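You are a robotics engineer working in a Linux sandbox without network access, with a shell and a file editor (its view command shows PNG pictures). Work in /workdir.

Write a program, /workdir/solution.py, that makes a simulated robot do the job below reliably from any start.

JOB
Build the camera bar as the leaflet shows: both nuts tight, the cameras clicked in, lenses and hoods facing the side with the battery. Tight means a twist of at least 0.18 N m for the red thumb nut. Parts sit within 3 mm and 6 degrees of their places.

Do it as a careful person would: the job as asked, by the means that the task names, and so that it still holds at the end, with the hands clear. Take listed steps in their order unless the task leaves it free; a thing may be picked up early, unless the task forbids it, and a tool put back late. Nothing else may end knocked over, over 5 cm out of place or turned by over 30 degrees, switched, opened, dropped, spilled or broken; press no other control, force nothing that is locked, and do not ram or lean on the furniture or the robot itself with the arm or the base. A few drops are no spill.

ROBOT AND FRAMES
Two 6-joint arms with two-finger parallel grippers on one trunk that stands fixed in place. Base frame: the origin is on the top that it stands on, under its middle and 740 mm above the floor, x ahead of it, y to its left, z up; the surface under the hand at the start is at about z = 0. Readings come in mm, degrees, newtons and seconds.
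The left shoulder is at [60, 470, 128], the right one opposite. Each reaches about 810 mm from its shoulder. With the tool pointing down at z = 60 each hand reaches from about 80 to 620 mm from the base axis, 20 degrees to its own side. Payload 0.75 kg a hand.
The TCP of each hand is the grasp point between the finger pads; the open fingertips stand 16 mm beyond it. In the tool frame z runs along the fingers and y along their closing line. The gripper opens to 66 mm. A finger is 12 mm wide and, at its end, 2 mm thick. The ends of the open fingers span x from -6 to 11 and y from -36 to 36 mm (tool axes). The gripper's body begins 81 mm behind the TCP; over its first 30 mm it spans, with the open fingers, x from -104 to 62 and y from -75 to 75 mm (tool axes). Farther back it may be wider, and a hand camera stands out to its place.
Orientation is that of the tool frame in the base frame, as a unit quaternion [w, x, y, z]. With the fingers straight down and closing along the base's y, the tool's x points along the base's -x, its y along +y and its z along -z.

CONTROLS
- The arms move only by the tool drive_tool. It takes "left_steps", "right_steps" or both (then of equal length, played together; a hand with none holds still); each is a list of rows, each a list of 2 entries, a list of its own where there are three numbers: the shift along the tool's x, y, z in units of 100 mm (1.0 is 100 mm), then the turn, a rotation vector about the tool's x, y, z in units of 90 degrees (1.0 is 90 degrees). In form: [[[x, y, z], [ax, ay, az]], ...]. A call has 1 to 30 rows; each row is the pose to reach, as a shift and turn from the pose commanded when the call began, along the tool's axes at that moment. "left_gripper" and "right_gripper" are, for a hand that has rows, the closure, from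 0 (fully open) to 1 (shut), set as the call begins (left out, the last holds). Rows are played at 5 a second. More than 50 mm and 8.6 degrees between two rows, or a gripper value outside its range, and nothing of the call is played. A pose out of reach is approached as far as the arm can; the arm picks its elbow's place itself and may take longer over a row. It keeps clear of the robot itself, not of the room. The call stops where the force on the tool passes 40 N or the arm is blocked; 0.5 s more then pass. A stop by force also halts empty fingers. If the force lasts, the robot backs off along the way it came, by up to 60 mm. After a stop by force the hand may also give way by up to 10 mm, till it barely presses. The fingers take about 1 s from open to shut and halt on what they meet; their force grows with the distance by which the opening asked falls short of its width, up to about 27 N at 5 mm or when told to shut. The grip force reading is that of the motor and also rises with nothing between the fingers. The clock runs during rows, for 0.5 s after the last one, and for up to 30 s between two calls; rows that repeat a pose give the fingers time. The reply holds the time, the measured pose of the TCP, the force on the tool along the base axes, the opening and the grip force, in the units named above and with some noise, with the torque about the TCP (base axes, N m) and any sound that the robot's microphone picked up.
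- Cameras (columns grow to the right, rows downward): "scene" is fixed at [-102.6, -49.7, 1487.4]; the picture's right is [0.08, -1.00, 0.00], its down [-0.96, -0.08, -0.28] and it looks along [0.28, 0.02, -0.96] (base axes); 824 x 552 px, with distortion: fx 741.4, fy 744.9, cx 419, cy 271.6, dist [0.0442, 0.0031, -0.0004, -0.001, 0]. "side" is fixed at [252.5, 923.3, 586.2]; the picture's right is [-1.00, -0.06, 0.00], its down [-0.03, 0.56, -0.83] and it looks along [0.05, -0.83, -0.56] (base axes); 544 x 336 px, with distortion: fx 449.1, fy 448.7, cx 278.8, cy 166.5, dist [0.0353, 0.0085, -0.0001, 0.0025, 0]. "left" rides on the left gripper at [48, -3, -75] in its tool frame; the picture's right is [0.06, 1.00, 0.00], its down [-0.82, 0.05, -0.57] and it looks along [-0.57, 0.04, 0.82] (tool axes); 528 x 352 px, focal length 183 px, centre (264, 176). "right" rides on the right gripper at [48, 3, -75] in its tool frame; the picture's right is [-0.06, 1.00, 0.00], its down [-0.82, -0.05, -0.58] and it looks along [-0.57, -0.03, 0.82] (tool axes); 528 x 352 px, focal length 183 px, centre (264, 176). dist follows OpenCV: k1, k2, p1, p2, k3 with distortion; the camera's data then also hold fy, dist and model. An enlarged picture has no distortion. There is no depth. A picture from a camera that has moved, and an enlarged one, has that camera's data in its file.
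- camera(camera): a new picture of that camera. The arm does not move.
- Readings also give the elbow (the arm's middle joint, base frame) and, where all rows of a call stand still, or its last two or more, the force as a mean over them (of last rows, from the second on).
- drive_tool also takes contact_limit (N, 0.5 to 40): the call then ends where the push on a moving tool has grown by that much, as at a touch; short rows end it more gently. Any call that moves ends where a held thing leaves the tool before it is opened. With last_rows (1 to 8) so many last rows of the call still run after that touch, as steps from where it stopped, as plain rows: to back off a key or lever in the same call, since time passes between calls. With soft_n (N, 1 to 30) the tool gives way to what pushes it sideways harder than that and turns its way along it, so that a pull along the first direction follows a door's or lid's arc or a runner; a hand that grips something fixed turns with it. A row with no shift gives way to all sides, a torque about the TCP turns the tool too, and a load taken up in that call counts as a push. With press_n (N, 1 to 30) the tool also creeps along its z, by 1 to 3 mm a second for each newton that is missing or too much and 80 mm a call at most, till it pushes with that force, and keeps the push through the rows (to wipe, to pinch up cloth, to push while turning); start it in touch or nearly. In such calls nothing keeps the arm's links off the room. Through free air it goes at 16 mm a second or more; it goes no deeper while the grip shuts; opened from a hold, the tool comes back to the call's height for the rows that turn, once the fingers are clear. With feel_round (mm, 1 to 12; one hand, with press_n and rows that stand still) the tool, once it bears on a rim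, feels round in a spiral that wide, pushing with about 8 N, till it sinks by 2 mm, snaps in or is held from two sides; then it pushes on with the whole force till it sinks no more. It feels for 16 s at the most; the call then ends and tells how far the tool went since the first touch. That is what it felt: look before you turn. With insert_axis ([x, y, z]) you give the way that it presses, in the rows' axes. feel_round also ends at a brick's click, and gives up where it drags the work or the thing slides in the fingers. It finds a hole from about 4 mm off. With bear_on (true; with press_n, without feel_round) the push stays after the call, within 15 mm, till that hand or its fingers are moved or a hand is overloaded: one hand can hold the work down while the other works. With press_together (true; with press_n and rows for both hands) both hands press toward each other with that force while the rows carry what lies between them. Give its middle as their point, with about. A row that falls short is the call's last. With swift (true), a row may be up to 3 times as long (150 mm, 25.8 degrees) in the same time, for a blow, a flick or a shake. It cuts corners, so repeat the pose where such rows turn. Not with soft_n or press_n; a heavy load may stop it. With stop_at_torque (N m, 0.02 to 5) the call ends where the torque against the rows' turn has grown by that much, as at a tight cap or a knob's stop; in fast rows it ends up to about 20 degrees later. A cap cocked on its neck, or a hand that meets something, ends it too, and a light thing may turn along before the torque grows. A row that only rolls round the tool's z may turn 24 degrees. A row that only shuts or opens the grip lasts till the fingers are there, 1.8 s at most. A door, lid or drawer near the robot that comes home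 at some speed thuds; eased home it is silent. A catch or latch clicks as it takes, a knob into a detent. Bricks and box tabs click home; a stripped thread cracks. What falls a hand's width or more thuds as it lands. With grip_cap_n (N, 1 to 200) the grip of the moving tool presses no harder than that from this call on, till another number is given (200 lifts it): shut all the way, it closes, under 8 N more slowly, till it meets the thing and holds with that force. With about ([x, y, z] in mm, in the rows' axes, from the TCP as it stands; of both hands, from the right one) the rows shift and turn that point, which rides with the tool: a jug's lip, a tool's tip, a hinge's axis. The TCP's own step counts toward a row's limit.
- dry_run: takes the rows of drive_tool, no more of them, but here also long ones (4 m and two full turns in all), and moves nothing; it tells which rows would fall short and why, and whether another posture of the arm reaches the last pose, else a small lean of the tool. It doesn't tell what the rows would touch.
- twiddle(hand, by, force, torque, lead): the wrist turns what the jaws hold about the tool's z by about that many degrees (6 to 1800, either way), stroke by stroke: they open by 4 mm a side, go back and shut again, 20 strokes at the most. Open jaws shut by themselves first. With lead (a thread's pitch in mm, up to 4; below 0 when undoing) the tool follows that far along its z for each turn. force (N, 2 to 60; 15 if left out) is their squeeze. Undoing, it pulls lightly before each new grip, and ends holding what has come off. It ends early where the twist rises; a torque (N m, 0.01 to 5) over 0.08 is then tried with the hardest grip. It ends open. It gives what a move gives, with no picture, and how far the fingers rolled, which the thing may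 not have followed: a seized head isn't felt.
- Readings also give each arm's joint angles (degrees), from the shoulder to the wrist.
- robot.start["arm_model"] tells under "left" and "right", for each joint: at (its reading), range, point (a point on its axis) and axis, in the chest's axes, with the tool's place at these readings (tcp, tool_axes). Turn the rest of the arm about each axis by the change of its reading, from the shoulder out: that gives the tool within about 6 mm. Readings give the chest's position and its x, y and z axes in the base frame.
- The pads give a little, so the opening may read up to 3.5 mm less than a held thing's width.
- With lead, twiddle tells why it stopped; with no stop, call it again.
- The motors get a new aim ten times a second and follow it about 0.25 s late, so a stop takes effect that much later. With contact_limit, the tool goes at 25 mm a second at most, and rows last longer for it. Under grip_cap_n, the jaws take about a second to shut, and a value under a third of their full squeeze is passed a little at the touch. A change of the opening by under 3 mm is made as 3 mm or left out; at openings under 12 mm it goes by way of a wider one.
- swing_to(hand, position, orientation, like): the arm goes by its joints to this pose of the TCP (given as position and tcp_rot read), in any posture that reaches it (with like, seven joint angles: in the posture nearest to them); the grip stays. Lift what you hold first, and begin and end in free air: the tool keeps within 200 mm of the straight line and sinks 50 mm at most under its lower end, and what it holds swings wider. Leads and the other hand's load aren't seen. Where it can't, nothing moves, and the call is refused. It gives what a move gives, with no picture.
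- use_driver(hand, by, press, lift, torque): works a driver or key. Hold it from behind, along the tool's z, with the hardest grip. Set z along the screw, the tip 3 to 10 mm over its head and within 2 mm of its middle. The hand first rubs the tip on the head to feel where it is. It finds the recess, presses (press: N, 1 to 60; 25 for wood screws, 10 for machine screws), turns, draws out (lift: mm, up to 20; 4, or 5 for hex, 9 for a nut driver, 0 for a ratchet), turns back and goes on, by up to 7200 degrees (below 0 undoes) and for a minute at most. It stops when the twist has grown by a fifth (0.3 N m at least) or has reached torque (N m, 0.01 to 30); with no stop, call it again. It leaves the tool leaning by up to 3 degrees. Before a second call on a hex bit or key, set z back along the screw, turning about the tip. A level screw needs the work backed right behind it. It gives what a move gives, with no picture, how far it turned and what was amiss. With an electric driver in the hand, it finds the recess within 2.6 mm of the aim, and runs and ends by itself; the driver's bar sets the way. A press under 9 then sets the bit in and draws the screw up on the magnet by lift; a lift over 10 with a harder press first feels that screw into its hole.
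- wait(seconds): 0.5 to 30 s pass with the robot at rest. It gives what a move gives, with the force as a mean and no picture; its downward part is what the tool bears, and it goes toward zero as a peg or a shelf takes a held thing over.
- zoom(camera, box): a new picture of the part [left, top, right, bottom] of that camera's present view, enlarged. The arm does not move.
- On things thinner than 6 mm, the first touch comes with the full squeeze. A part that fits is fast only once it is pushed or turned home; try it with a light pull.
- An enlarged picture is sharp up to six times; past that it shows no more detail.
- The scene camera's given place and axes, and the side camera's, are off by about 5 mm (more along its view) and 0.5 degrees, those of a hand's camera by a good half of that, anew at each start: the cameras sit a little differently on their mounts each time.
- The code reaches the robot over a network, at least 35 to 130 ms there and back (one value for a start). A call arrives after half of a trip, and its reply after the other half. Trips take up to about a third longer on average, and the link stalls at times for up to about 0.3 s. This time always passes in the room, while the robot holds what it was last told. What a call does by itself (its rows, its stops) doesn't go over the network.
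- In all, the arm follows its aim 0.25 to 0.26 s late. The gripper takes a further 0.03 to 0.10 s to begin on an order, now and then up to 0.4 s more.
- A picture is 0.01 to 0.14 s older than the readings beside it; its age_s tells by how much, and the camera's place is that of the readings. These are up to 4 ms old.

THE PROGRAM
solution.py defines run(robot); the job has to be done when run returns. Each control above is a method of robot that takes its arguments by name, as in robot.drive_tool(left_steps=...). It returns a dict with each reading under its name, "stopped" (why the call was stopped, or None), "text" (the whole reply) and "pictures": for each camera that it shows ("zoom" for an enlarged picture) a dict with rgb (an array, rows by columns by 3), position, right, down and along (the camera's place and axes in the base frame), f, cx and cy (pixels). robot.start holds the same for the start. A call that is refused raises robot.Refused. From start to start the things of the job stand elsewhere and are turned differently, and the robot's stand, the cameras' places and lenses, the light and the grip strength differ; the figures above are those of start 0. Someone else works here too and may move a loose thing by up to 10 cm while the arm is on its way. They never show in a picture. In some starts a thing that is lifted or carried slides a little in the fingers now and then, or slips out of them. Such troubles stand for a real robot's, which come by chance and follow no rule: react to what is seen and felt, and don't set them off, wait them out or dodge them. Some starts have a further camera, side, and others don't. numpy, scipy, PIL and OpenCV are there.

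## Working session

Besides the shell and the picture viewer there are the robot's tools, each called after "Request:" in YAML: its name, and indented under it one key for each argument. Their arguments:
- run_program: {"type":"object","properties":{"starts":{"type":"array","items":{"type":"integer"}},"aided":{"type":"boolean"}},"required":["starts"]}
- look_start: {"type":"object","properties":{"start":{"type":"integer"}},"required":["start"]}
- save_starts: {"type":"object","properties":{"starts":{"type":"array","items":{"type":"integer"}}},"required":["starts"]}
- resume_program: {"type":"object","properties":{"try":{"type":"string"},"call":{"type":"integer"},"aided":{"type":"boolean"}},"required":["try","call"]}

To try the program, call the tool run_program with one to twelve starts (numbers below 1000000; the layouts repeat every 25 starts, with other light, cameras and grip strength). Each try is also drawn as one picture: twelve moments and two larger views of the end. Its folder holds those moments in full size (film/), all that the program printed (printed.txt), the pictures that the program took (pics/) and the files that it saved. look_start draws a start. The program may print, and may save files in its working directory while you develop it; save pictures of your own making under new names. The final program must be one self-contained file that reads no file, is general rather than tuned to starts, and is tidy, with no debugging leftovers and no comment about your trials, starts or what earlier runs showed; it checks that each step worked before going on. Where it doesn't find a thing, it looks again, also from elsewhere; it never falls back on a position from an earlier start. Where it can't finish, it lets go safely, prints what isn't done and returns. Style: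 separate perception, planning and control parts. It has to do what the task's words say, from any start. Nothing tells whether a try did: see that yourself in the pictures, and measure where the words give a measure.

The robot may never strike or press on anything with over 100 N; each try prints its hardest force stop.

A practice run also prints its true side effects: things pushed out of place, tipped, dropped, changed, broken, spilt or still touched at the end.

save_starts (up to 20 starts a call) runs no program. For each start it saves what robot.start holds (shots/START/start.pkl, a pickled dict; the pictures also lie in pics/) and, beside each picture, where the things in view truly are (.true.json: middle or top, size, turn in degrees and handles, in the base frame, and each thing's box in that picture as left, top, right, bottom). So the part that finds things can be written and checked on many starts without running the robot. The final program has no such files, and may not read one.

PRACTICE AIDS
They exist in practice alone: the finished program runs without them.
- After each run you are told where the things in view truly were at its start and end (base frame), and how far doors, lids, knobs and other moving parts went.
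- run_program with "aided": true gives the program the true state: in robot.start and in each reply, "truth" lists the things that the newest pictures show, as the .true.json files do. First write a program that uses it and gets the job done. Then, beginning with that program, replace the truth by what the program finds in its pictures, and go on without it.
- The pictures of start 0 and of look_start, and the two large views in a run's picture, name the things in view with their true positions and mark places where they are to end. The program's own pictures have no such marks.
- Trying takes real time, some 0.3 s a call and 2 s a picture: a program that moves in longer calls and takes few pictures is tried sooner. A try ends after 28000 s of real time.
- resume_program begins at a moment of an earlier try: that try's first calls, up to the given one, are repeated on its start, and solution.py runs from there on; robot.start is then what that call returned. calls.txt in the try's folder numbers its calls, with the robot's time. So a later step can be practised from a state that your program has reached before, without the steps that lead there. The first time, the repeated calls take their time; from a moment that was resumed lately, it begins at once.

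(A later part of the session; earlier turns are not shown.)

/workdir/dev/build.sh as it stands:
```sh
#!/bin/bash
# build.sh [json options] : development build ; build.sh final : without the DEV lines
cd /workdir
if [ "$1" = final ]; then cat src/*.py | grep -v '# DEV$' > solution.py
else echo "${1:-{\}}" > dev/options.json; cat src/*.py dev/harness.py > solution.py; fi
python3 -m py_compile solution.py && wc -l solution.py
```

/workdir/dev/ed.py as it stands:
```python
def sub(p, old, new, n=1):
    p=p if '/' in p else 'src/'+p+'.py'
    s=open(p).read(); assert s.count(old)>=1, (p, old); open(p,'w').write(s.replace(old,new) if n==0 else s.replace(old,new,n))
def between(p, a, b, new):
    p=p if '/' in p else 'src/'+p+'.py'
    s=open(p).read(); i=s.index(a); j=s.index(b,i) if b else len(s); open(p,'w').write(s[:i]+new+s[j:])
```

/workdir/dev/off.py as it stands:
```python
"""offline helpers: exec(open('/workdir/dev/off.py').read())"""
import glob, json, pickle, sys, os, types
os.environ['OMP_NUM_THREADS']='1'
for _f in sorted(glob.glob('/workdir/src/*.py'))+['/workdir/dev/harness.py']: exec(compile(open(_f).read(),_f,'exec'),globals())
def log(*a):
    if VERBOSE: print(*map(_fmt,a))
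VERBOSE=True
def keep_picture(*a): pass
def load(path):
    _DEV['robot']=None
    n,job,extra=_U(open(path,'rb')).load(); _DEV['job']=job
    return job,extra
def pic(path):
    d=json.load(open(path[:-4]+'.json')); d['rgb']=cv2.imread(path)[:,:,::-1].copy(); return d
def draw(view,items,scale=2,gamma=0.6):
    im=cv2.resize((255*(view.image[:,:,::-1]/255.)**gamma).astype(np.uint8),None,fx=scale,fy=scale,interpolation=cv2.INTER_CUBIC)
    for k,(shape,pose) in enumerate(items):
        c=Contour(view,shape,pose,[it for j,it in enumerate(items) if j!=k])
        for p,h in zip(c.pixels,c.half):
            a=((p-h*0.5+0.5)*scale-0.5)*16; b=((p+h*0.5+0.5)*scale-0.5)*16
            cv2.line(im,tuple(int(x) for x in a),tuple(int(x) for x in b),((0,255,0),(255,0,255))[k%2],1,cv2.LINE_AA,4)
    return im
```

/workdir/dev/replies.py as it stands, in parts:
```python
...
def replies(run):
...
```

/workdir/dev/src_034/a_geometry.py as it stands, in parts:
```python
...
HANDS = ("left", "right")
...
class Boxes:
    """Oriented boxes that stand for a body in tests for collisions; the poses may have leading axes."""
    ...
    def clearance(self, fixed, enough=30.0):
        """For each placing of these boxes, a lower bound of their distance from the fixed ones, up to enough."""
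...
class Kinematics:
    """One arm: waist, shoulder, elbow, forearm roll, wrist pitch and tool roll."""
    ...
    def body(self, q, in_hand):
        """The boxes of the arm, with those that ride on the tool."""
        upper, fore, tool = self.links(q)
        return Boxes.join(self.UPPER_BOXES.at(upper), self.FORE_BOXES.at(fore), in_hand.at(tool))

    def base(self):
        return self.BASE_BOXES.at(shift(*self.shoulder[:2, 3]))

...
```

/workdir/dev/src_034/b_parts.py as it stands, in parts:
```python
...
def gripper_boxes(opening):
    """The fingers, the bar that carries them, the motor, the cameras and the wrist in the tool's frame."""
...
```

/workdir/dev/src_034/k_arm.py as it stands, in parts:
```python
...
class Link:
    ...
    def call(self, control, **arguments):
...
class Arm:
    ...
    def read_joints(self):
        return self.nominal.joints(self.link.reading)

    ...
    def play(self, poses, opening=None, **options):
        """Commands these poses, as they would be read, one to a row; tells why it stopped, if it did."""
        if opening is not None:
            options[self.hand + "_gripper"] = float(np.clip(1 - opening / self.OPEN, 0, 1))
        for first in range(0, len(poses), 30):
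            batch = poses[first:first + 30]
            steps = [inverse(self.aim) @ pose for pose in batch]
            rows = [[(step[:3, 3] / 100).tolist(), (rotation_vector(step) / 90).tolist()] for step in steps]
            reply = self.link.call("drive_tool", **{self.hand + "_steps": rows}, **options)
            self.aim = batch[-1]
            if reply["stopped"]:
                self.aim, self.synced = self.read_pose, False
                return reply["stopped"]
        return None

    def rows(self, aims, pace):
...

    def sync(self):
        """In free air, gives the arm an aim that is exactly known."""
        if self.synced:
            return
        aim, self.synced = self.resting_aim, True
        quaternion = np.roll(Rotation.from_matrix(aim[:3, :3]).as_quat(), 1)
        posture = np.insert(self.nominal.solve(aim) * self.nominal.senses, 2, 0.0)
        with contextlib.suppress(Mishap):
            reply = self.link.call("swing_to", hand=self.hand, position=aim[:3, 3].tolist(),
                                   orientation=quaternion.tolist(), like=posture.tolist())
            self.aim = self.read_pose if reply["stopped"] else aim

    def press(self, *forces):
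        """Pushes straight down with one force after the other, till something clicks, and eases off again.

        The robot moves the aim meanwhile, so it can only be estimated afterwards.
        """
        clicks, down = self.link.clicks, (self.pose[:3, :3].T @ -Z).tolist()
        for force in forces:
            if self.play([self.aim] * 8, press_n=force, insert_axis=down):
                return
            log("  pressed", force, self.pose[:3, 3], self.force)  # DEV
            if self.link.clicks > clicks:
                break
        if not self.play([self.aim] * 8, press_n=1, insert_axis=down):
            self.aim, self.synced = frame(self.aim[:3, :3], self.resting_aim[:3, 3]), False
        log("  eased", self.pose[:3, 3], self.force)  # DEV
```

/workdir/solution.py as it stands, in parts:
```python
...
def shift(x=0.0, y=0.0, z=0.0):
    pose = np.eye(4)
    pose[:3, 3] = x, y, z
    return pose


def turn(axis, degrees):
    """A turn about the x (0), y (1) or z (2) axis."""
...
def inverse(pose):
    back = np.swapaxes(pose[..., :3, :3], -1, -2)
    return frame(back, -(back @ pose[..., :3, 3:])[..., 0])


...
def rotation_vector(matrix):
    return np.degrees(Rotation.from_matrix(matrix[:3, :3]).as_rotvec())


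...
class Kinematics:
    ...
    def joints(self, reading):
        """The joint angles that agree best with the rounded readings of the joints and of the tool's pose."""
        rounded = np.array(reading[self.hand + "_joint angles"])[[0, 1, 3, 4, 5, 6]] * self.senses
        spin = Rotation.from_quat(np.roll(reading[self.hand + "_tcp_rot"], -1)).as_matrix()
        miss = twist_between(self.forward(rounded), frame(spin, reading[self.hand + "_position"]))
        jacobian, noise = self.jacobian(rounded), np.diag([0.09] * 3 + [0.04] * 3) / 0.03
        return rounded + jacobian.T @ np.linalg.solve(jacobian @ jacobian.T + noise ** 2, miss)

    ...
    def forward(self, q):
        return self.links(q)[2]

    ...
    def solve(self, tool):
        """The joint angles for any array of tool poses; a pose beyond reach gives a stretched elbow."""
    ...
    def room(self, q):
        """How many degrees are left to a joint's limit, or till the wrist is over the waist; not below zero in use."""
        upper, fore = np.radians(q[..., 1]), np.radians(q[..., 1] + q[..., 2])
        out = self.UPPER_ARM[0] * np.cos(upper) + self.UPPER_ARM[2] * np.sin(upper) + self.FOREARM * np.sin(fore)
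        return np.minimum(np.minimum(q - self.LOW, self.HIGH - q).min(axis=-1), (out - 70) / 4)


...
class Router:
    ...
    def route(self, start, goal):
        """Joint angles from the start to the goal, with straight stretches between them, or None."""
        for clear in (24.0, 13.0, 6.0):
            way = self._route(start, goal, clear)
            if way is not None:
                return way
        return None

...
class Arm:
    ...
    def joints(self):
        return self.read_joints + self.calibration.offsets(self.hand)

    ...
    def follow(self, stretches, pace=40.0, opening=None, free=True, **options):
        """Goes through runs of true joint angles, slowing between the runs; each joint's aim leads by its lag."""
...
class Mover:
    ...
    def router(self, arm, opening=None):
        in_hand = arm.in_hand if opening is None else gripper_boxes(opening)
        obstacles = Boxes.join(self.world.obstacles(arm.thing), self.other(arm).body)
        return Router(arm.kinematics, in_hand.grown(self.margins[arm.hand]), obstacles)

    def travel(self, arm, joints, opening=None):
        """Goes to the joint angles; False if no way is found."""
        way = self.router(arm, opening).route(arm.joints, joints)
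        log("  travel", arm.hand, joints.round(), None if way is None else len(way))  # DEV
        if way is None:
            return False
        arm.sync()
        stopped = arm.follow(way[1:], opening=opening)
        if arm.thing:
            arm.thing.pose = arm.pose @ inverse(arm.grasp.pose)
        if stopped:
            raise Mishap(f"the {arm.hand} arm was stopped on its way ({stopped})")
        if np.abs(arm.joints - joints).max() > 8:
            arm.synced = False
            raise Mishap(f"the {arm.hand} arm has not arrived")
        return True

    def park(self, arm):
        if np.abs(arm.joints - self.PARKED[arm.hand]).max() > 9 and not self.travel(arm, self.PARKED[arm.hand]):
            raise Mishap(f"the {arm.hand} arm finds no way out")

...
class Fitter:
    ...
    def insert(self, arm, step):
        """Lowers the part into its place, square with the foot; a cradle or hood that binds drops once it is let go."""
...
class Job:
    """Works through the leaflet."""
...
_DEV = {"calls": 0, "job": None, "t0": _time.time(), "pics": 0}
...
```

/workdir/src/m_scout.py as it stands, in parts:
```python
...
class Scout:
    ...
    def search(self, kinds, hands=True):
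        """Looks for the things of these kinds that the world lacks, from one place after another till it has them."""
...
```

View /workdir/pics/v.png

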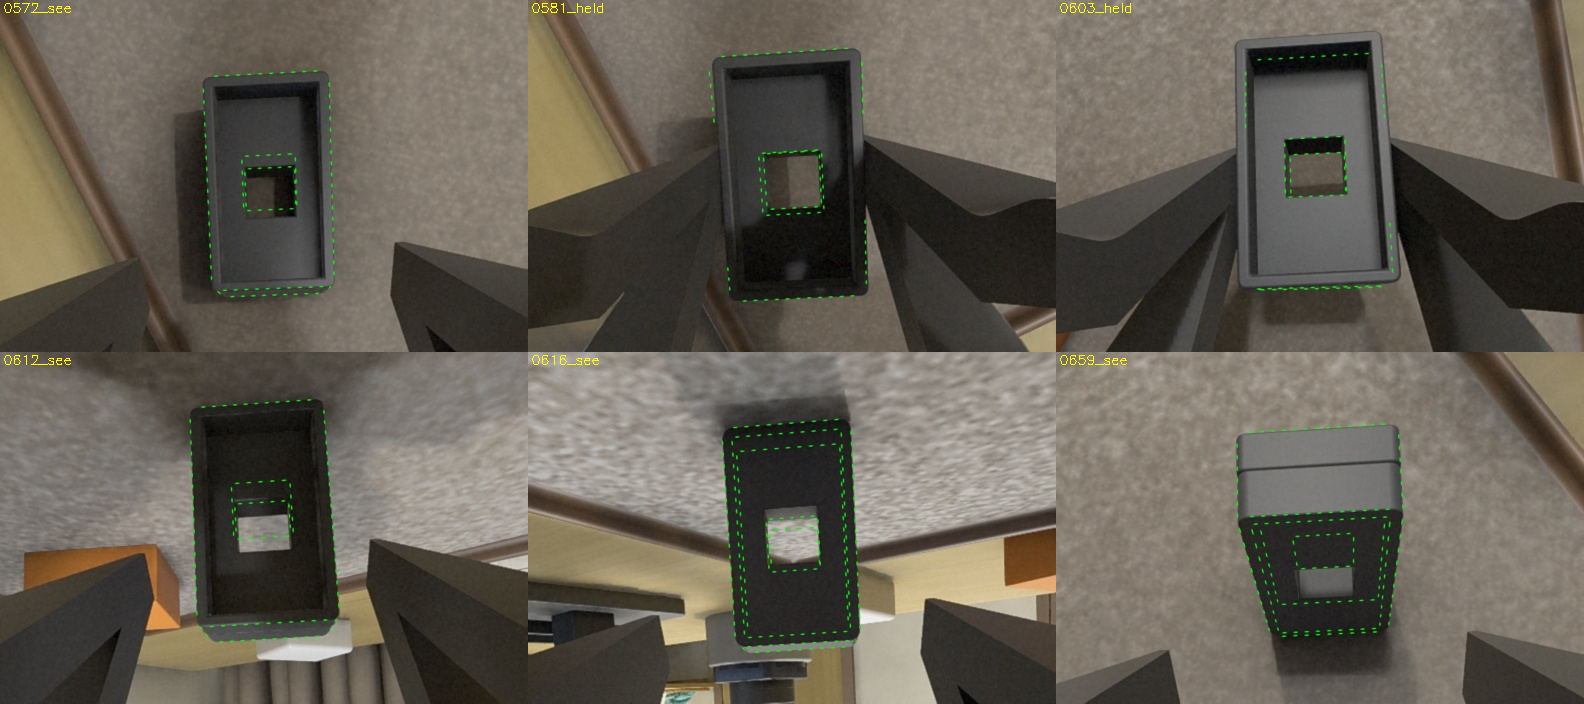

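```bash
cd /workdir; cp -r src dev/src_035; cat > /tmp/t1.py <<'E'
exec(open('/workdir/dev/off.py').read())
import re
s=pickle.load(open('/workdir/shots/9/start.pkl','rb'))
K={h:Kinematics(h,s) for h in HANDS}
def clear(h,q,w):
    k=K[h]; q=np.array(q)[[0,1,3,4,5,6]]*k.senses
    b=k.body(q,gripper_boxes(w)); hand=Boxes(b.poses[4:],b.halves[4:]); up=Boxes(b.poses[:2],b.halves[:2])
    return float(hand.clearance(k.base(),60)), float(hand.clearance(up,60))
print(clear('right',[-10.5,-29.3,0,151,-8.5,56.3,-109.5],58.5), clear('right',[-10.5, -30.2, 0.0, 149.9, -8.3, 58.6, -109.8],58.5))
rows=[]
for f in glob.glob('/workdir/runs/03[24]*/replies.txt'):
    for l in open(f):
        for h in HANDS:
            m=re.search(h+r'_joint angles: (\[.*?\])',l)
            if m:
                q=eval(m.group(1))
                if q[3]>135: rows.append((clear(h,q,float(re.search(h+r'_width: ([-\d.]+)',l).group(1))),q,f[14:26],'body' in l))
rows.sort(key=lambda r:r[0][0])
for r in rows[:14]: print(np.round(r[0]),*r[1:])
rows.sort(key=lambda r:r[0][1]); print()
for r in rows[:14]: print(np.round(r[0]),*r[1:])
rows.sort(key=lambda r:-r[1][3]); print()
for r in rows[:8]: print(np.round(r[0]),*r[1:])
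E
python3 /tmp/t1.py
```

```text
(14.0, 60.0) (14.0, 60.0)
[12. 60.] [-13.7, -23.3, 0.0, 147.0, -1.2, 54.6, -155.8] 034_start8/r False
[13. 60.] [-10.1, -29.7, 0.0, 150.9, -8.9, 57.3, -109.2] 034_start9/r True
[13. 60.] [-13.5, -23.5, 0.0, 146.1, -0.7, 56.6, -155.8] 034_start8/r False
[13. 60.] [-13.8, -16.6, 0.0, 150.3, -0.5, 45.0, -156.2] 034_start8/r False
[13. 60.] [-13.9, -16.3, 0.0, 150.4, -0.8, 45.0, -156.2] 034_start8/r False
[13. 60.] [-13.9, -16.3, 0.0, 150.4, -0.8, 45.0, -156.0] 034_start8/r False
[14. 60.] [-10.5, -30.2, 0.0, 149.9, -8.3, 58.6, -109.8] 034_start9/r False
[14. 60.] [-10.5, -29.3, 0.0, 150.8, -9.1, 57.3, -109.1] 034_start9/r False
[14. 60.] [-10.5, -29.3, 0.0, 151.0, -9.1, 57.3, -109.1] 034_start9/r False
[14. 60.] [-10.5, -29.3, 0.0, 151.0, -9.1, 57.3, -109.1] 034_start9/r False
[14. 60.] [-13.4, -16.7, 0.0, 150.1, -1.3, 45.4, -155.2] 034_start8/r False
[15. 60.] [-10.5, -28.9, 0.0, 150.9, -8.5, 56.3, -109.5] 034_start9/r True
[15. 60.] [-13.1, -23.6, 0.0, 145.8, -1.1, 56.6, -154.6] 034_start8/r False
[18. 60.] [-8.8, -36.0, 0.0, 144.0, -7.9, 69.6, -109.4] 034_start9/r False

[12. 60.] [-13.7, -23.3, 0.0, 147.0, -1.2, 54.6, -155.8] 034_start8/r False
[13. 60.] [-10.1, -29.7, 0.0, 150.9, -8.9, 57.3, -109.2] 034_start9/r True
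[13. 60.] [-13.5, -23.5, 0.0, 146.1, -0.7, 56.6, -155.8] 034_start8/r False
[13. 60.] [-13.8, -16.6, 0.0, 150.3, -0.5, 45.0, -156.2] 034_start8/r False
[13. 60.] [-13.9, -16.3, 0.0, 150.4, -0.8, 45.0, -156.2] 034_start8/r False
[13. 60.] [-13.9, -16.3, 0.0, 150.4, -0.8, 45.0, -156.0] 034_start8/r False
[14. 60.] [-10.5, -30.2, 0.0, 149.9, -8.3, 58.6, -109.8] 034_start9/r False
[14. 60.] [-10.5, -29.3, 0.0, 150.8, -9.1, 57.3, -109.1] 034_start9/r False
[14. 60.] [-10.5, -29.3, 0.0, 151.0, -9.1, 57.3, -109.1] 034_start9/r False
[14. 60.] [-10.5, -29.3, 0.0, 151.0, -9.1, 57.3, -109.1] 034_start9/r False
[14. 60.] [-13.4, -16.7, 0.0, 150.1, -1.3, 45.4, -155.2] 034_start8/r False
[15. 60.] [-10.5, -28.9, 0.0, 150.9, -8.5, 56.3, -109.5] 034_start9/r True
[15. 60.] [-13.1, -23.6, 0.0, 145.8, -1.1, 56.6, -154.6] 034_start8/r False
[18. 60.] [-8.8, -36.0, 0.0, 144.0, -7.9, 69.6, -109.4] 034_start9/r False

[20. 60.] [20.7, -18.7, 0.0, 152.4, 5.5, 46.3, 77.9] 034_start8/r False
[22. 60.] [20.6, -18.7, 0.0, 152.4, 5.5, 46.3, 77.8] 034_start8/r False
[20. 60.] [20.9, -18.7, 0.0, 152.3, 5.5, 46.1, 77.8] 034_start8/r False
[14. 60.] [-10.5, -29.3, 0.0, 151.0, -9.1, 57.3, -109.1] 034_start9/r False
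[14. 60.] [-10.5, -29.3, 0.0, 151.0, -9.1, 57.3, -109.1] 034_start9/r False
[13. 60.] [-10.1, -29.7, 0.0, 150.9, -8.9, 57.3, -109.2] 034_start9/r True
[15. 60.] [-10.5, -28.9, 0.0, 150.9, -8.5, 56.3, -109.5] 034_start9/r True
[14. 60.] [-10.5, -29.3, 0.0, 150.8, -9.1, 57.3, -109.1] 034_start9/r False
```

```bash
cd /workdir; cat dev/ed.py; cat > /tmp/e1.py <<'E'
exec(open('dev/ed.py').read())
sub('k_arm','''            if reply["stopped"]:
                self.aim, self.synced = self.read_pose, False
                return reply["stopped"]
        return None
''','''            if reply["stopped"] or "out of reach" in reply["text"]:
                self.aim, self.synced = self.read_pose if reply["stopped"] else self.resting_aim, False
                return reply["stopped"] or "a pose is out of reach"
        return None
''')
between('k_arm','    def sync(self):','    def press(','''    def swing(self, joints):
        """In free air, goes to joint angles near by, as they would be read; then the aim is exactly known."""
        aim, self.synced = self.nominal.forward(joints), True
        quaternion = np.roll(Rotation.from_matrix(aim[:3, :3]).as_quat(), 1)
        posture = np.insert(joints * self.nominal.senses, 2, 0.0)
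        with contextlib.suppress(Mishap):
            reply = self.link.call("swing_to", hand=self.hand, position=aim[:3, 3].tolist(),
                                   orientation=quaternion.tolist(), like=posture.tolist())
            self.aim = self.read_pose if reply["stopped"] else aim

    def sync(self):
        if not self.synced:
            self.swing(self.read_joints + self.lag.mean(axis=0))

    def unstretch(self):
        """Bends an arm that is all but straight, as rows of poses could fold its elbow the wrong way."""
        bend = 38 - self.read_joints[2]
        if bend > 21:
            self.swing(self.read_joints + (0, -0.7 * bend - 6, bend, 0, 0, 0))

''')
sub('l_eyes','''        way = self.router(arm, opening).route(arm.joints, joints)
''','''        arm.unstretch()
        way = self.router(arm, opening).route(arm.joints, joints)
''')
E
python3 /tmp/e1.py; grep -n "def press" -B3 src/k_arm.py
cat > /tmp/probe.py <<'E'

def run(robot):
    _DEV["robot"] = robot
    robot.start.setdefault("arm_model", _pickle.load(open('/workdir/shots/2/start.pkl','rb'))["arm_model"])
    st = _pickle.load(open('/workdir/shots/2/start.pkl','rb'))
    robot.start["pictures"] = st["pictures"]
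    job = Job(robot); _DEV["job"] = job
    arm = job.arms["left"]
    print(arm.read_joints)
    arm.unstretch(); print(arm.read_joints)
    arm.unstretch(); print(arm.read_joints)
    job.mover.park(arm); print(arm.read_joints)
    arm = job.arms["right"]
    job.mover.park(arm)
    k = arm.nominal
    q0 = np.array([40, -10, 100, 0, 80, 0.])
    job.mover.travel(arm, q0)
    rng = np.random.default_rng(1)
    for t in range(70):
        roll, lean, side, z = rng.uniform(-160, 160), rng.uniform(-35, 35), rng.uniform(-30, 30), rng.uniform(15, 120)
        waist = rng.uniform(-10, 80)
        poses = np.array([k.shoulder @ turn(2, waist) @ shift(r, 0, z - 128) @ turn(1, 180 + lean) @ turn(0, side) @ turn(2, roll) for r in np.arange(300, 90, -7.5)])
        q = k.solve(poses); ok = np.cumprod(k.room(q) > 0).astype(bool)
        if ok.sum() < 4: continue
        poses, q = poses[ok], q[ok]
        steps = [inverse(arm.aim) @ p for p in poses]
        rows = [[(s[:3, 3] / 100).tolist(), (rotation_vector(s) / 90).tolist()] for s in steps]
        try: text = robot.dry_run(right_steps=rows)["text"]
        except robot.Refused as e: print(e); continue
        b = k.body(q, gripper_boxes(66)); c = Boxes(b.poses[:, 4:], b.halves[4:]).clearance(k.base(), 60)
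        import re
        m = re.search(r"row (\d+): the arm would meet", text)
        if t < 3: print(text[:400])
        print(int(roll), int(lean), int(side), int(z), 'min', c.min().round(), 'blocked', None if not m else (c[int(m.group(1)) - 2].round(), c[int(m.group(1)) - 1].round(), q[int(m.group(1)) - 1].round()))
E
dev/build.sh '{}'; cat /tmp/probe.py >> solution.py
```

```text
def sub(p, old, new, n=1):
    p=p if '/' in p else 'src/'+p+'.py'
    s=open(p).read(); assert s.count(old)>=1, (p, old); open(p,'w').write(s.replace(old,new) if n==0 else s.replace(old,new,n))
def between(p, a, b, new):
    p=p if '/' in p else 'src/'+p+'.py'
    s=open(p).read(); i=s.index(a); j=s.index(b,i) if b else len(s); open(p,'w').write(s[:i]+new+s[j:])
194-        if bend > 21:
195-            self.swing(self.read_joints + (0, -0.7 * bend - 6, bend, 0, 0, 0))
196-
197:    def press(self, *forces):
2849 solution.py
```

Request:
resume_program:
  try: "034_start2"
  call: 2

```text
start 2: the program crashed; ended at 21 s after 5 calls; force stops 0; side effects: none; picture: runs/035_start2/film.png
truly, at the start (base frame, mm): camera bar foot middle [356.0, -27.0, 20.0], turned -86.0 degrees; upright middle [390.0, 365.0, 67.0], turned -90.0 degrees; upright middle [390.0, 300.0, 67.0], turned -90.0 degrees; camera rail middle [462.0, 265.0, 15.0], turned -90.0 degrees; camera cradle middle [220.0, -47.0, 10.0], turned 176.0 degrees; sun hood middle [259.0, -357.0, 18.0], turned -102.0 degrees; camera cradle middle [268.0, -583.0, 10.0], turned 21.0 degrees; sun hood middle [339.0, -347.0, 18.0], turned 88.0 degrees; camera cradle middle [425.0, -250.0, 14.0], turned 96.0 degrees; sun hood middle [432.0, -441.0, 18.0], turned -69.0 degrees; bar battery middle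 [273.0, 296.0, 36.0], turned 129.0 degrees; green recorder middle [311.0, 176.0, 18.0], turned -50.0 degrees; red thumb nut middle [390.0, 225.0, 12.0], turned -90.0 degrees; red thumb nut middle [169.0, 304.0, 8.0], turned 71.0 degrees; bar camera middle [109.0, -27.0, 14.0], turned -149.0 degrees; bar camera middle [404.0, -543.0, 14.0], turned 111.0 degrees
truly, at the end (base frame, mm): camera bar foot middle [356.0, -27.0, 20.0], turned -86.0 degrees; upright middle [390.0, 365.0, 67.0], turned -90.0 degrees; upright middle [390.0, 300.0, 67.0], turned -90.0 degrees; camera rail middle [462.0, 265.0, 15.0], turned -90.0 degrees; camera cradle middle [220.0, -47.0, 10.0], turned 176.0 degrees; sun hood middle [259.0, -357.0, 18.0], turned -102.0 degrees; camera cradle middle [268.0, -583.0, 10.0], turned 21.0 degrees; sun hood middle [339.0, -347.0, 18.0], turned 88.0 degrees; camera cradle middle [425.0, -250.0, 14.0], turned 96.0 degrees; sun hood middle [432.0, -441.0, 18.0], turned -69.0 degrees; bar battery middle [273.0, 296.0, 36.0], turned 129.0 degrees; green recorder middle [311.0, 176.0, 18.0], turned -50.0 degrees; red thumb nut middle [390.0, 225.0, 12.0], turned -90.0 degrees; red thumb nut middle [169.0, 304.0, 8.0], turned 71.0 degrees; bar camera middle [109.0, -27.0, 14.0], turned -149.0 degrees; bar camera middle [404.0, -543.0, 14.0], turned 111.0 degrees
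[-8.46 10.18  1.2   0.7  50.11 -0.41]
[-8.39 -2.68  0.79  0.4  71.16  0.09]
[ -7.71 -15.9    0.7   -0.31  91.81   0.27]
Traceback (most recent call last):
  File "solution.py", line 2861, in run
    job.mover.park(arm); print(arm.read_joints)
    ~~~~~~~~~~~~~~^^^^^
  File "solution.py", line 2013, in park
    if np.abs(arm.joints - self.PARKED[arm.hand]).max() > 9 and not self.travel(arm, self.PARKED[arm.hand]):
                                                                    ~~~~~~~~~~~^^^^^^^^^^^^^^^^^^^^^^^^^^^^
  File "solution.py", line 2006, in travel
    raise Mishap(f"the {arm.hand} arm was stopped on its way ({stopped})")
<run_path>.Mishap: the left arm was stopped on its way (a pose is out of reach)
```

```bash
cd /workdir; cat runs/035_start2/replies.txt | tr '|' '\n' | grep -v -E "right_|chest|force|torque|width" | cut -c1-330; cat runs/035_start2/calls.txt | cut -c1-200; python3 - <<'E'
import pickle
for k in range(13):
    s=pickle.load(open(f'/workdir/shots/{k}/start.pkl','rb')); print(k,s['left_joint angles'],s['right_joint angles'], s['left_position'], s['right_position'])
E
```

```text
1 swing_to {'hand': 'left', 'position': [270.97861671583684, 440.518420968573, 796.1593682512319], 'orientation': [0.8340516640200082, 0.03672236637956554, 0.5473115805352233, -0.058816012827937324], 'like': [8.46156629078039, -21.57933393732123, 0.0, 38.0, -0.7044530001106661, 50.114470487444684, 0.41226124861963587]} 
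    time: 7.5 
 left_position: [280.2, 438.9, 801.1] 
 left_tcp_rot: [0.821, 0.04, 0.567, -0.057] 
 left_joint angles: [8.4, -2.7, 0.0, 0.8, -0.4, 71.2, -0.1] 
 left_elbow: [105.1, 462.9, 430.1] 
2 swing_to {'hand': 'left', 'position': [146.79968685801376, 458.5365965137864, 761.5909674820638], 'orientation': [0.7944729612625612, 0.04277511037855057, 0.6033120919406273, -0.05474964358809729], 'like': [8.393898263218034, -34.72670658069678, 0.0, 38.0, -0.4032588839717596, 71.1595134791542, -0.08940836784795436]} 
    time: 8.7 
 left_position: [149.8, 456.7, 768.5] 
 left_tcp_rot: [0.783, 0.045, 0.618, -0.053] 
 left_joint angles: [7.7, -15.9, 0.0, 0.7, 0.3, 91.8, -0.3] 
 left_elbow: [35.1, 473.1, 433.0] 
3 swing_to {'hand': 'left', 'position': [22.630911760984333, 473.9615953953287, 696.8813586212761], 'orientation': [0.7541037660674638, 0.047683027629221914, 0.6530486593606448, -0.05080637151227361], 'like': [7.714374595368424, -48.003211165364824, 0.0, 38.0, 0.313029724429594, 91.81008744915714, -0.26679109897827324]} 
    time: 9.9 
 left_position: [20.5, 474.7, 703.8] 
 left_tcp_rot: [0.743, 0.049, 0.666, -0.05] 
 left_joint angles: [7.8, -29.2, 0.0, 0.6, 0.2, 112.5, -0.3] 
 left_elbow: [-34.0, 483.1, 418.9] 
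4 drive_tool {} 
    time: 16.7 
 left_position: [-86.9, 558.8, 648.1] 
 left_tcp_rot: [-0.214, 0.783, -0.308, -0.496] 
 left_joint angles: [115.0, -4.2, 0.0, 5.2, 109.3, 115.1, 0.7] 
 left_elbow: [43.8, 436.0, 432.0] 
 left joints allow a turn about the tool's z of: [170.0, -180.0] 
5 drive_tool {} 
    time: 20.7 
 left_position: [42.7, 505.7, 697.6] 
 left_tcp_rot: [0.71, -0.123, 0.69, 0.068] 
 left_joint angles: [175.2, 5.0, 0.0, 19.6, 168.3, 113.3, -0.3] 
 left_elbow: [-24.8, 462.9, 422.1] 
 left hand out of reach, approached as far as the arm can: row 17 (row 17: joint 1 at its end (1 is at the shoulder); short by 6.0 mm and 5.0 degrees) 
 left joints allow a turn about the tool's z of: [170.0, -170.0] 
1 0.8 s swing_to
2 6.2 s drive_tool
3 7.5 s swing_to
4 8.7 s swing_to
5 9.9 s swing_to
6 16.7 s drive_tool
7 20.7 s drive_tool
0 [51.0, 13.3, 0.0, 66.5, 0.1, 100.8, 50.9] [42.0, 12.9, 0.0, 75.3, -0.1, 92.5, 41.9] [324.4, 143.3, 259.2] [374.2, -187.6, 217.0]
1 [51.7, 15.7, 0.0, 71.6, 0.0, 93.5, 51.6] [29.7, 7.7, 0.0, 82.6, -0.1, 90.5, 29.4] [330.4, 128.5, 215.2] [404.6, -273.6, 216.0]
2 [56.5, 50.0, 0.0, 12.9, 0.0, 118.2, 56.4] [20.5, -16.2, 0.0, 97.2, -0.1, 99.3, 20.4] [353.0, 26.5, 212.5] [311.7, -376.2, 279.8]
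3 [63.8, 40.3, 0.0, 30.9, 0.0, 109.7, 63.7] [21.9, -5.2, 0.0, 93.8, -0.1, 91.9, 21.8] [289.7, 2.7, 214.9] [366.6, -347.1, 239.5]
4 [56.2, 43.6, 0.0, 24.8, 0.0, 112.4, 56.0] [39.3, 1.9, 0.0, 85.3, -0.1, 93.3, 39.3] [352.9, 33.0, 214.7] [344.6, -237.8, 241.0]
5 [53.7, 26.2, 0.0, 55.4, 0.1, 99.1, 53.5] [0.1, -4.1, 0.0, 98.1, -0.1, 86.4, 0.2] [344.7, 82.9, 215.0] [395.7, -469.5, 210.4]
6 [51.2, 13.5, 0.0, 74.4, 0.0, 92.7, 51.1] [51.8, 16.6, 0.0, 70.1, 0.0, 94.1, 51.7] [326.5, 138.2, 216.8] [331.9, -124.5, 216.4]
7 [52.8, 21.8, 0.0, 62.3, 0.0, 96.6, 52.7] [49.3, 0.4, 0.0, 79.0, 0.1, 101.2, 49.1] [339.6, 101.0, 215.1] [291.2, -201.4, 283.2]
8 [56.4, 47.1, 0.0, 18.3, 0.0, 115.6, 56.2] [31.1, 0.0, 0.0, 83.1, 0.0, 97.5, 31.0] [353.3, 29.0, 213.9] [364.3, -286.6, 264.3]
9 [51.5, 14.9, 0.0, 72.5, 0.0, 93.4, 51.4] [49.7, 3.8, 0.0, 80.1, -0.1, 96.8, 49.7] [328.7, 132.2, 216.6] [303.0, -183.9, 255.4]
10 [54.5, 30.7, 0.0, 48.0, -0.1, 102.2, 54.4] [25.6, 1.9, 0.0, 81.7, 0.0, 96.9, 25.5] [348.2, 66.8, 214.6] [389.9, -311.7, 259.6]
11 [54.1, 30.7, 0.0, 43.1, 0.0, 107.0, 54.0] [37.7, -4.3, 0.0, 83.0, 0.1, 102.0, 37.5] [347.0, 73.1, 239.3] [320.1, -269.0, 291.4]
12 [53.3, 24.5, 0.0, 58.0, 0.1, 98.2, 53.3] [50.4, 8.4, 0.0, 75.8, 0.0, 96.4, 50.3] [342.7, 89.8, 215.4] [314.2, -162.5, 246.7]
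```

```bash
cd /workdir; python3 - <<'E'
exec(open('dev/ed.py').read())
sub('k_arm','''        bend = 38 - self.read_joints[2]
        if bend > 21:
            self.swing(self.read_joints + (0, -0.7 * bend - 6, bend, 0, 0, 0))
''','''        joints = self.read_joints
        if joints[2] < 17:
            self.swing(np.r_[joints[0], max(joints[1] - 40, -15), 70, joints[3], min(joints[4], 100), joints[5]])
''')
E
dev/build.sh '{}'; cat /tmp/probe.py >> solution.py
```

```text
2849 solution.py
```

Request:
resume_program:
  try: "034_start2"
  call: 2

```text
start 2: the program crashed; ended at 16 s after 4 calls; force stops 0; side effects: none; picture: runs/036_start2/film.png
truly, at the start (base frame, mm): camera bar foot middle [356.0, -27.0, 20.0], turned -86.0 degrees; upright middle [390.0, 365.0, 67.0], turned -90.0 degrees; upright middle [390.0, 300.0, 67.0], turned -90.0 degrees; camera rail middle [462.0, 265.0, 15.0], turned -90.0 degrees; camera cradle middle [220.0, -47.0, 10.0], turned 176.0 degrees; sun hood middle [259.0, -357.0, 18.0], turned -102.0 degrees; camera cradle middle [268.0, -583.0, 10.0], turned 21.0 degrees; sun hood middle [339.0, -347.0, 18.0], turned 88.0 degrees; camera cradle middle [425.0, -250.0, 14.0], turned 96.0 degrees; sun hood middle [432.0, -441.0, 18.0], turned -69.0 degrees; bar battery middle [273.0, 296.0, 36.0], turned 129.0 degrees; green recorder middle [311.0, 176.0, 18.0], turned -50.0 degrees; red thumb nut middle [390.0, 225.0, 12.0], turned -90.0 degrees; red thumb nut middle [169.0, 304.0, 8.0], turned 71.0 degrees; bar camera middle [109.0, -27.0, 14.0], turned -149.0 degrees; bar camera middle [404.0, -543.0, 14.0], turned 111.0 degrees
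truly, at the end (base frame, mm): camera bar foot middle [356.0, -27.0, 20.0], turned -86.0 degrees; upright middle [390.0, 365.0, 67.0], turned -90.0 degrees; upright middle [390.0, 300.0, 67.0], turned -90.0 degrees; camera rail middle [462.0, 265.0, 15.0], turned -90.0 degrees; camera cradle middle [220.0, -47.0, 10.0], turned 176.0 degrees; sun hood middle [259.0, -357.0, 18.0], turned -102.0 degrees; camera cradle middle [268.0, -583.0, 10.0], turned 21.0 degrees; sun hood middle [339.0, -347.0, 18.0], turned 88.0 degrees; camera cradle middle [425.0, -250.0, 14.0], turned 96.0 degrees; sun hood middle [432.0, -441.0, 18.0], turned -69.0 degrees; bar battery middle [273.0, 296.0, 36.0], turned 129.0 degrees; green recorder middle [311.0, 176.0, 18.0], turned -50.0 degrees; red thumb nut middle [390.0, 225.0, 12.0], turned -90.0 degrees; red thumb nut middle [169.0, 304.0, 8.0], turned 71.0 degrees; bar camera middle [109.0, -27.0, 14.0], turned -149.0 degrees; bar camera middle [404.0, -543.0, 14.0], turned 111.0 degrees
[-8.46 10.18  1.2   0.7  50.11 -0.41]
[-8.21 16.71  1.68  0.38 89.84  0.17]
[ -8.19  21.38   1.91   0.41 122.95   0.19]
Traceback (most recent call last):
  File "solution.py", line 2861, in run
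    job.mover.park(arm); print(arm.read_joints)
    ~~~~~~~~~~~~~~^^^^^
  File "solution.py", line 2013, in park
    if np.abs(arm.joints - self.PARKED[arm.hand]).max() > 9 and not self.travel(arm, self.PARKED[arm.hand]):
                                                                    ~~~~~~~~~~~^^^^^^^^^^^^^^^^^^^^^^^^^^^^
  File "solution.py", line 2009, in travel
    raise Mishap(f"the {arm.hand} arm has not arrived")
<run_path>.Mishap: the left arm has not arrived
```

```bash
cd /workdir; python3 - <<'E'
exec(open('dev/ed.py').read())
between('k_arm','    def swing(self, joints):','    def press(','''    def sync(self):
        """In free air, gives the arm an aim that is exactly known."""
        if self.synced:
            return
        aim, self.synced = self.resting_aim, True
        quaternion = np.roll(Rotation.from_matrix(aim[:3, :3]).as_quat(), 1)
        posture = np.insert(self.nominal.solve(aim) * self.nominal.senses, 2, 0.0)
        with contextlib.suppress(Mishap):
            reply = self.link.call("swing_to", hand=self.hand, position=aim[:3, 3].tolist(),
                                   orientation=quaternion.tolist(), like=posture.tolist())
            self.aim = self.read_pose if reply["stopped"] else aim

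    def unstretch(self):
        """Bends an arm that is all but straight, dipping the hand a little; a rising one folds the elbow the wrong way."""
        bend = 30 - self.read_joints[2]
        if bend > 11:
            self.sync()
            self.follow([self.joints + bend * np.array([0, -0.36, 1, 0, -0.8, 0])], 5.0, free=False)

''')
E
dev/build.sh '{}'; cat /tmp/probe.py >> solution.py
```

```text
2848 solution.py
```

Request:
resume_program:
  try: "034_start2"
  call: 2

```text
start 2: the program ran to its end; ended at 40 s after 75 calls; force stops 0; side effects: none; picture: runs/037_start2/film.png
truly, at the start (base frame, mm): camera bar foot middle [356.0, -27.0, 20.0], turned -86.0 degrees; upright middle [390.0, 365.0, 67.0], turned -90.0 degrees; upright middle [390.0, 300.0, 67.0], turned -90.0 degrees; camera rail middle [462.0, 265.0, 15.0], turned -90.0 degrees; camera cradle middle [220.0, -47.0, 10.0], turned 176.0 degrees; sun hood middle [259.0, -357.0, 18.0], turned -102.0 degrees; camera cradle middle [268.0, -583.0, 10.0], turned 21.0 degrees; sun hood middle [339.0, -347.0, 18.0], turned 88.0 degrees; camera cradle middle [425.0, -250.0, 14.0], turned 96.0 degrees; sun hood middle [432.0, -441.0, 18.0], turned -69.0 degrees; bar battery middle [273.0, 296.0, 36.0], turned 129.0 degrees; green recorder middle [311.0, 176.0, 18.0], turned -50.0 degrees; red thumb nut middle [390.0, 225.0, 12.0], turned -90.0 degrees; red thumb nut middle [169.0, 304.0, 8.0], turned 71.0 degrees; bar camera middle [109.0, -27.0, 14.0], turned -149.0 degrees; bar camera middle [404.0, -543.0, 14.0], turned 111.0 degrees
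truly, at the end (base frame, mm): camera bar foot middle [356.0, -27.0, 20.0], turned -86.0 degrees; upright middle [390.0, 365.0, 67.0], turned -90.0 degrees; upright middle [390.0, 300.0, 67.0], turned -90.0 degrees; camera rail middle [462.0, 265.0, 15.0], turned -90.0 degrees; camera cradle middle [220.0, -47.0, 10.0], turned 176.0 degrees; sun hood middle [259.0, -357.0, 18.0], turned -102.0 degrees; camera cradle middle [268.0, -583.0, 10.0], turned 21.0 degrees; sun hood middle [339.0, -347.0, 18.0], turned 88.0 degrees; camera cradle middle [425.0, -250.0, 14.0], turned 96.0 degrees; sun hood middle [432.0, -441.0, 18.0], turned -69.0 degrees; bar battery middle [273.0, 296.0, 36.0], turned 129.0 degrees; green recorder middle [311.0, 176.0, 18.0], turned -50.0 degrees; red thumb nut middle [390.0, 225.0, 12.0], turned -90.0 degrees; red thumb nut middle [169.0, 304.0, 8.0], turned 71.0 degrees; bar camera middle [109.0, -27.0, 14.0], turned -149.0 degrees; bar camera middle [404.0, -543.0, 14.0], turned 111.0 degrees
4), np.int64(11), array([-17., -29., 145.,   7.,  75.,  87.]))
-17 -8 -1 28 min 21 blocked None
19 -7 17 78 min -25 blocked (np.int64(5), np.int64(-1), array([ 98., -42., 156., -20.,  69.,  60.]))
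74 7 -12 97 min -31 blocked (np.int64(16), np.int64(11), array([ -2., -30., 145.,  11.,  75.,  57.]))
-135 32 2 96 min -3 blocked (np.int64(1), np.int64(-3), array([  40.,  -20.,  143.,   -1.,   89., -134.]))
35 -32 -18 85 min 36 blocked None
-109 31 -20 68 min -12 blocked (np.int64(39), np.int64(32), array([ -13.,   -5.,  138.,   12.,   83., -125.]))
69 -15 -21 19 min 8 blocked (np.int64(26), np.int64(19), array([-22., -16., 157.,  41.,  43.,   8.]))
-98 2 -2 115 min -29 blocked (np.int64(-23), np.int64(-29), array([  70.,  -49.,  150.,    3.,   82., -104.]))
94 12 20 113 min -25 blocked (np.int64(-17), np.int64(-25), array([ 19., -35., 147., -13.,  89., 123.]))
-122 -9 -24 77 min 49 blocked None
-75 -14 -24 92 min -41 blocked (np.int64(-4), np.int64(-11), array([  10.,  -38.,  154.,   29.,   71., -128.]))
34 -32 -4 86 min 32 blocked None
-36 -33 -25 37 min 42 blocked None
-11 26 -11 17 min -14 blocked (np.int64(-5), np.int64(-12), array([ 53.,  -8., 151.,   6.,  65., -24.]))
-140 -28 27 94 min -27 blocked (np.int64(-17), np.int64(-22), array([ 75., -40., 159., -39.,  75., -63.]))
-117 -7 -9 106 min -37 blocked (np.int64(-2), np.int64(-7), array([  10.,  -47.,  151.,   12.,   71., -139.]))
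-133 29 7 27 min -8 blocked (np.int64(8), np.int64(5), array([   6.,   -3.,  143.,   -4.,   70., -127.]))
-10 -28 7 79 min 36 blocked None
98 20 24 85 min -22 blocked (np.int64(37), np.int64(30), array([ 74., -14., 140., -16.,  82., 122.]))
-71 3 3 67 min -36 blocked (np.int64(23), np.int64(16), array([ 32., -28., 149.,  -4.,  63., -66.]))
24 32 -2 102 min 3 blocked (np.int64(9), np.int64(3), array([ -7., -20., 142.,   1.,  91.,  22.]))
-36 4 7 41 min -9 blocked (np.int64(22), np.int64(18), array([ 34., -22., 151.,  -8.,  56., -24.]))
143 10 5 21 min -25 blocked None
-92 -25 29 15 min 16 blocked (np.int64(30), np.int64(25), array([ 57.,  -7., 157., -59.,  45.,  -3.]))
-73 5 18 43 min -32 blocked (np.int64(19), np.int64(12), array([ 34., -17., 149., -18.,  60., -44.]))
103 17 -22 99 min -21 blocked (np.int64(-14), np.int64(-21), array([ 38., -29., 148.,  13.,  87.,  77.]))
-103 8 -18 40 min -30 blocked (np.int64(18), np.int64(15), array([  17.,  -14.,  147.,   17.,   62., -129.]))
7 -1 2 37 min -8 blocked (np.int64(6), np.int64(-1), array([ 64., -33., 159.,  -3.,  53.,  13.]))
```

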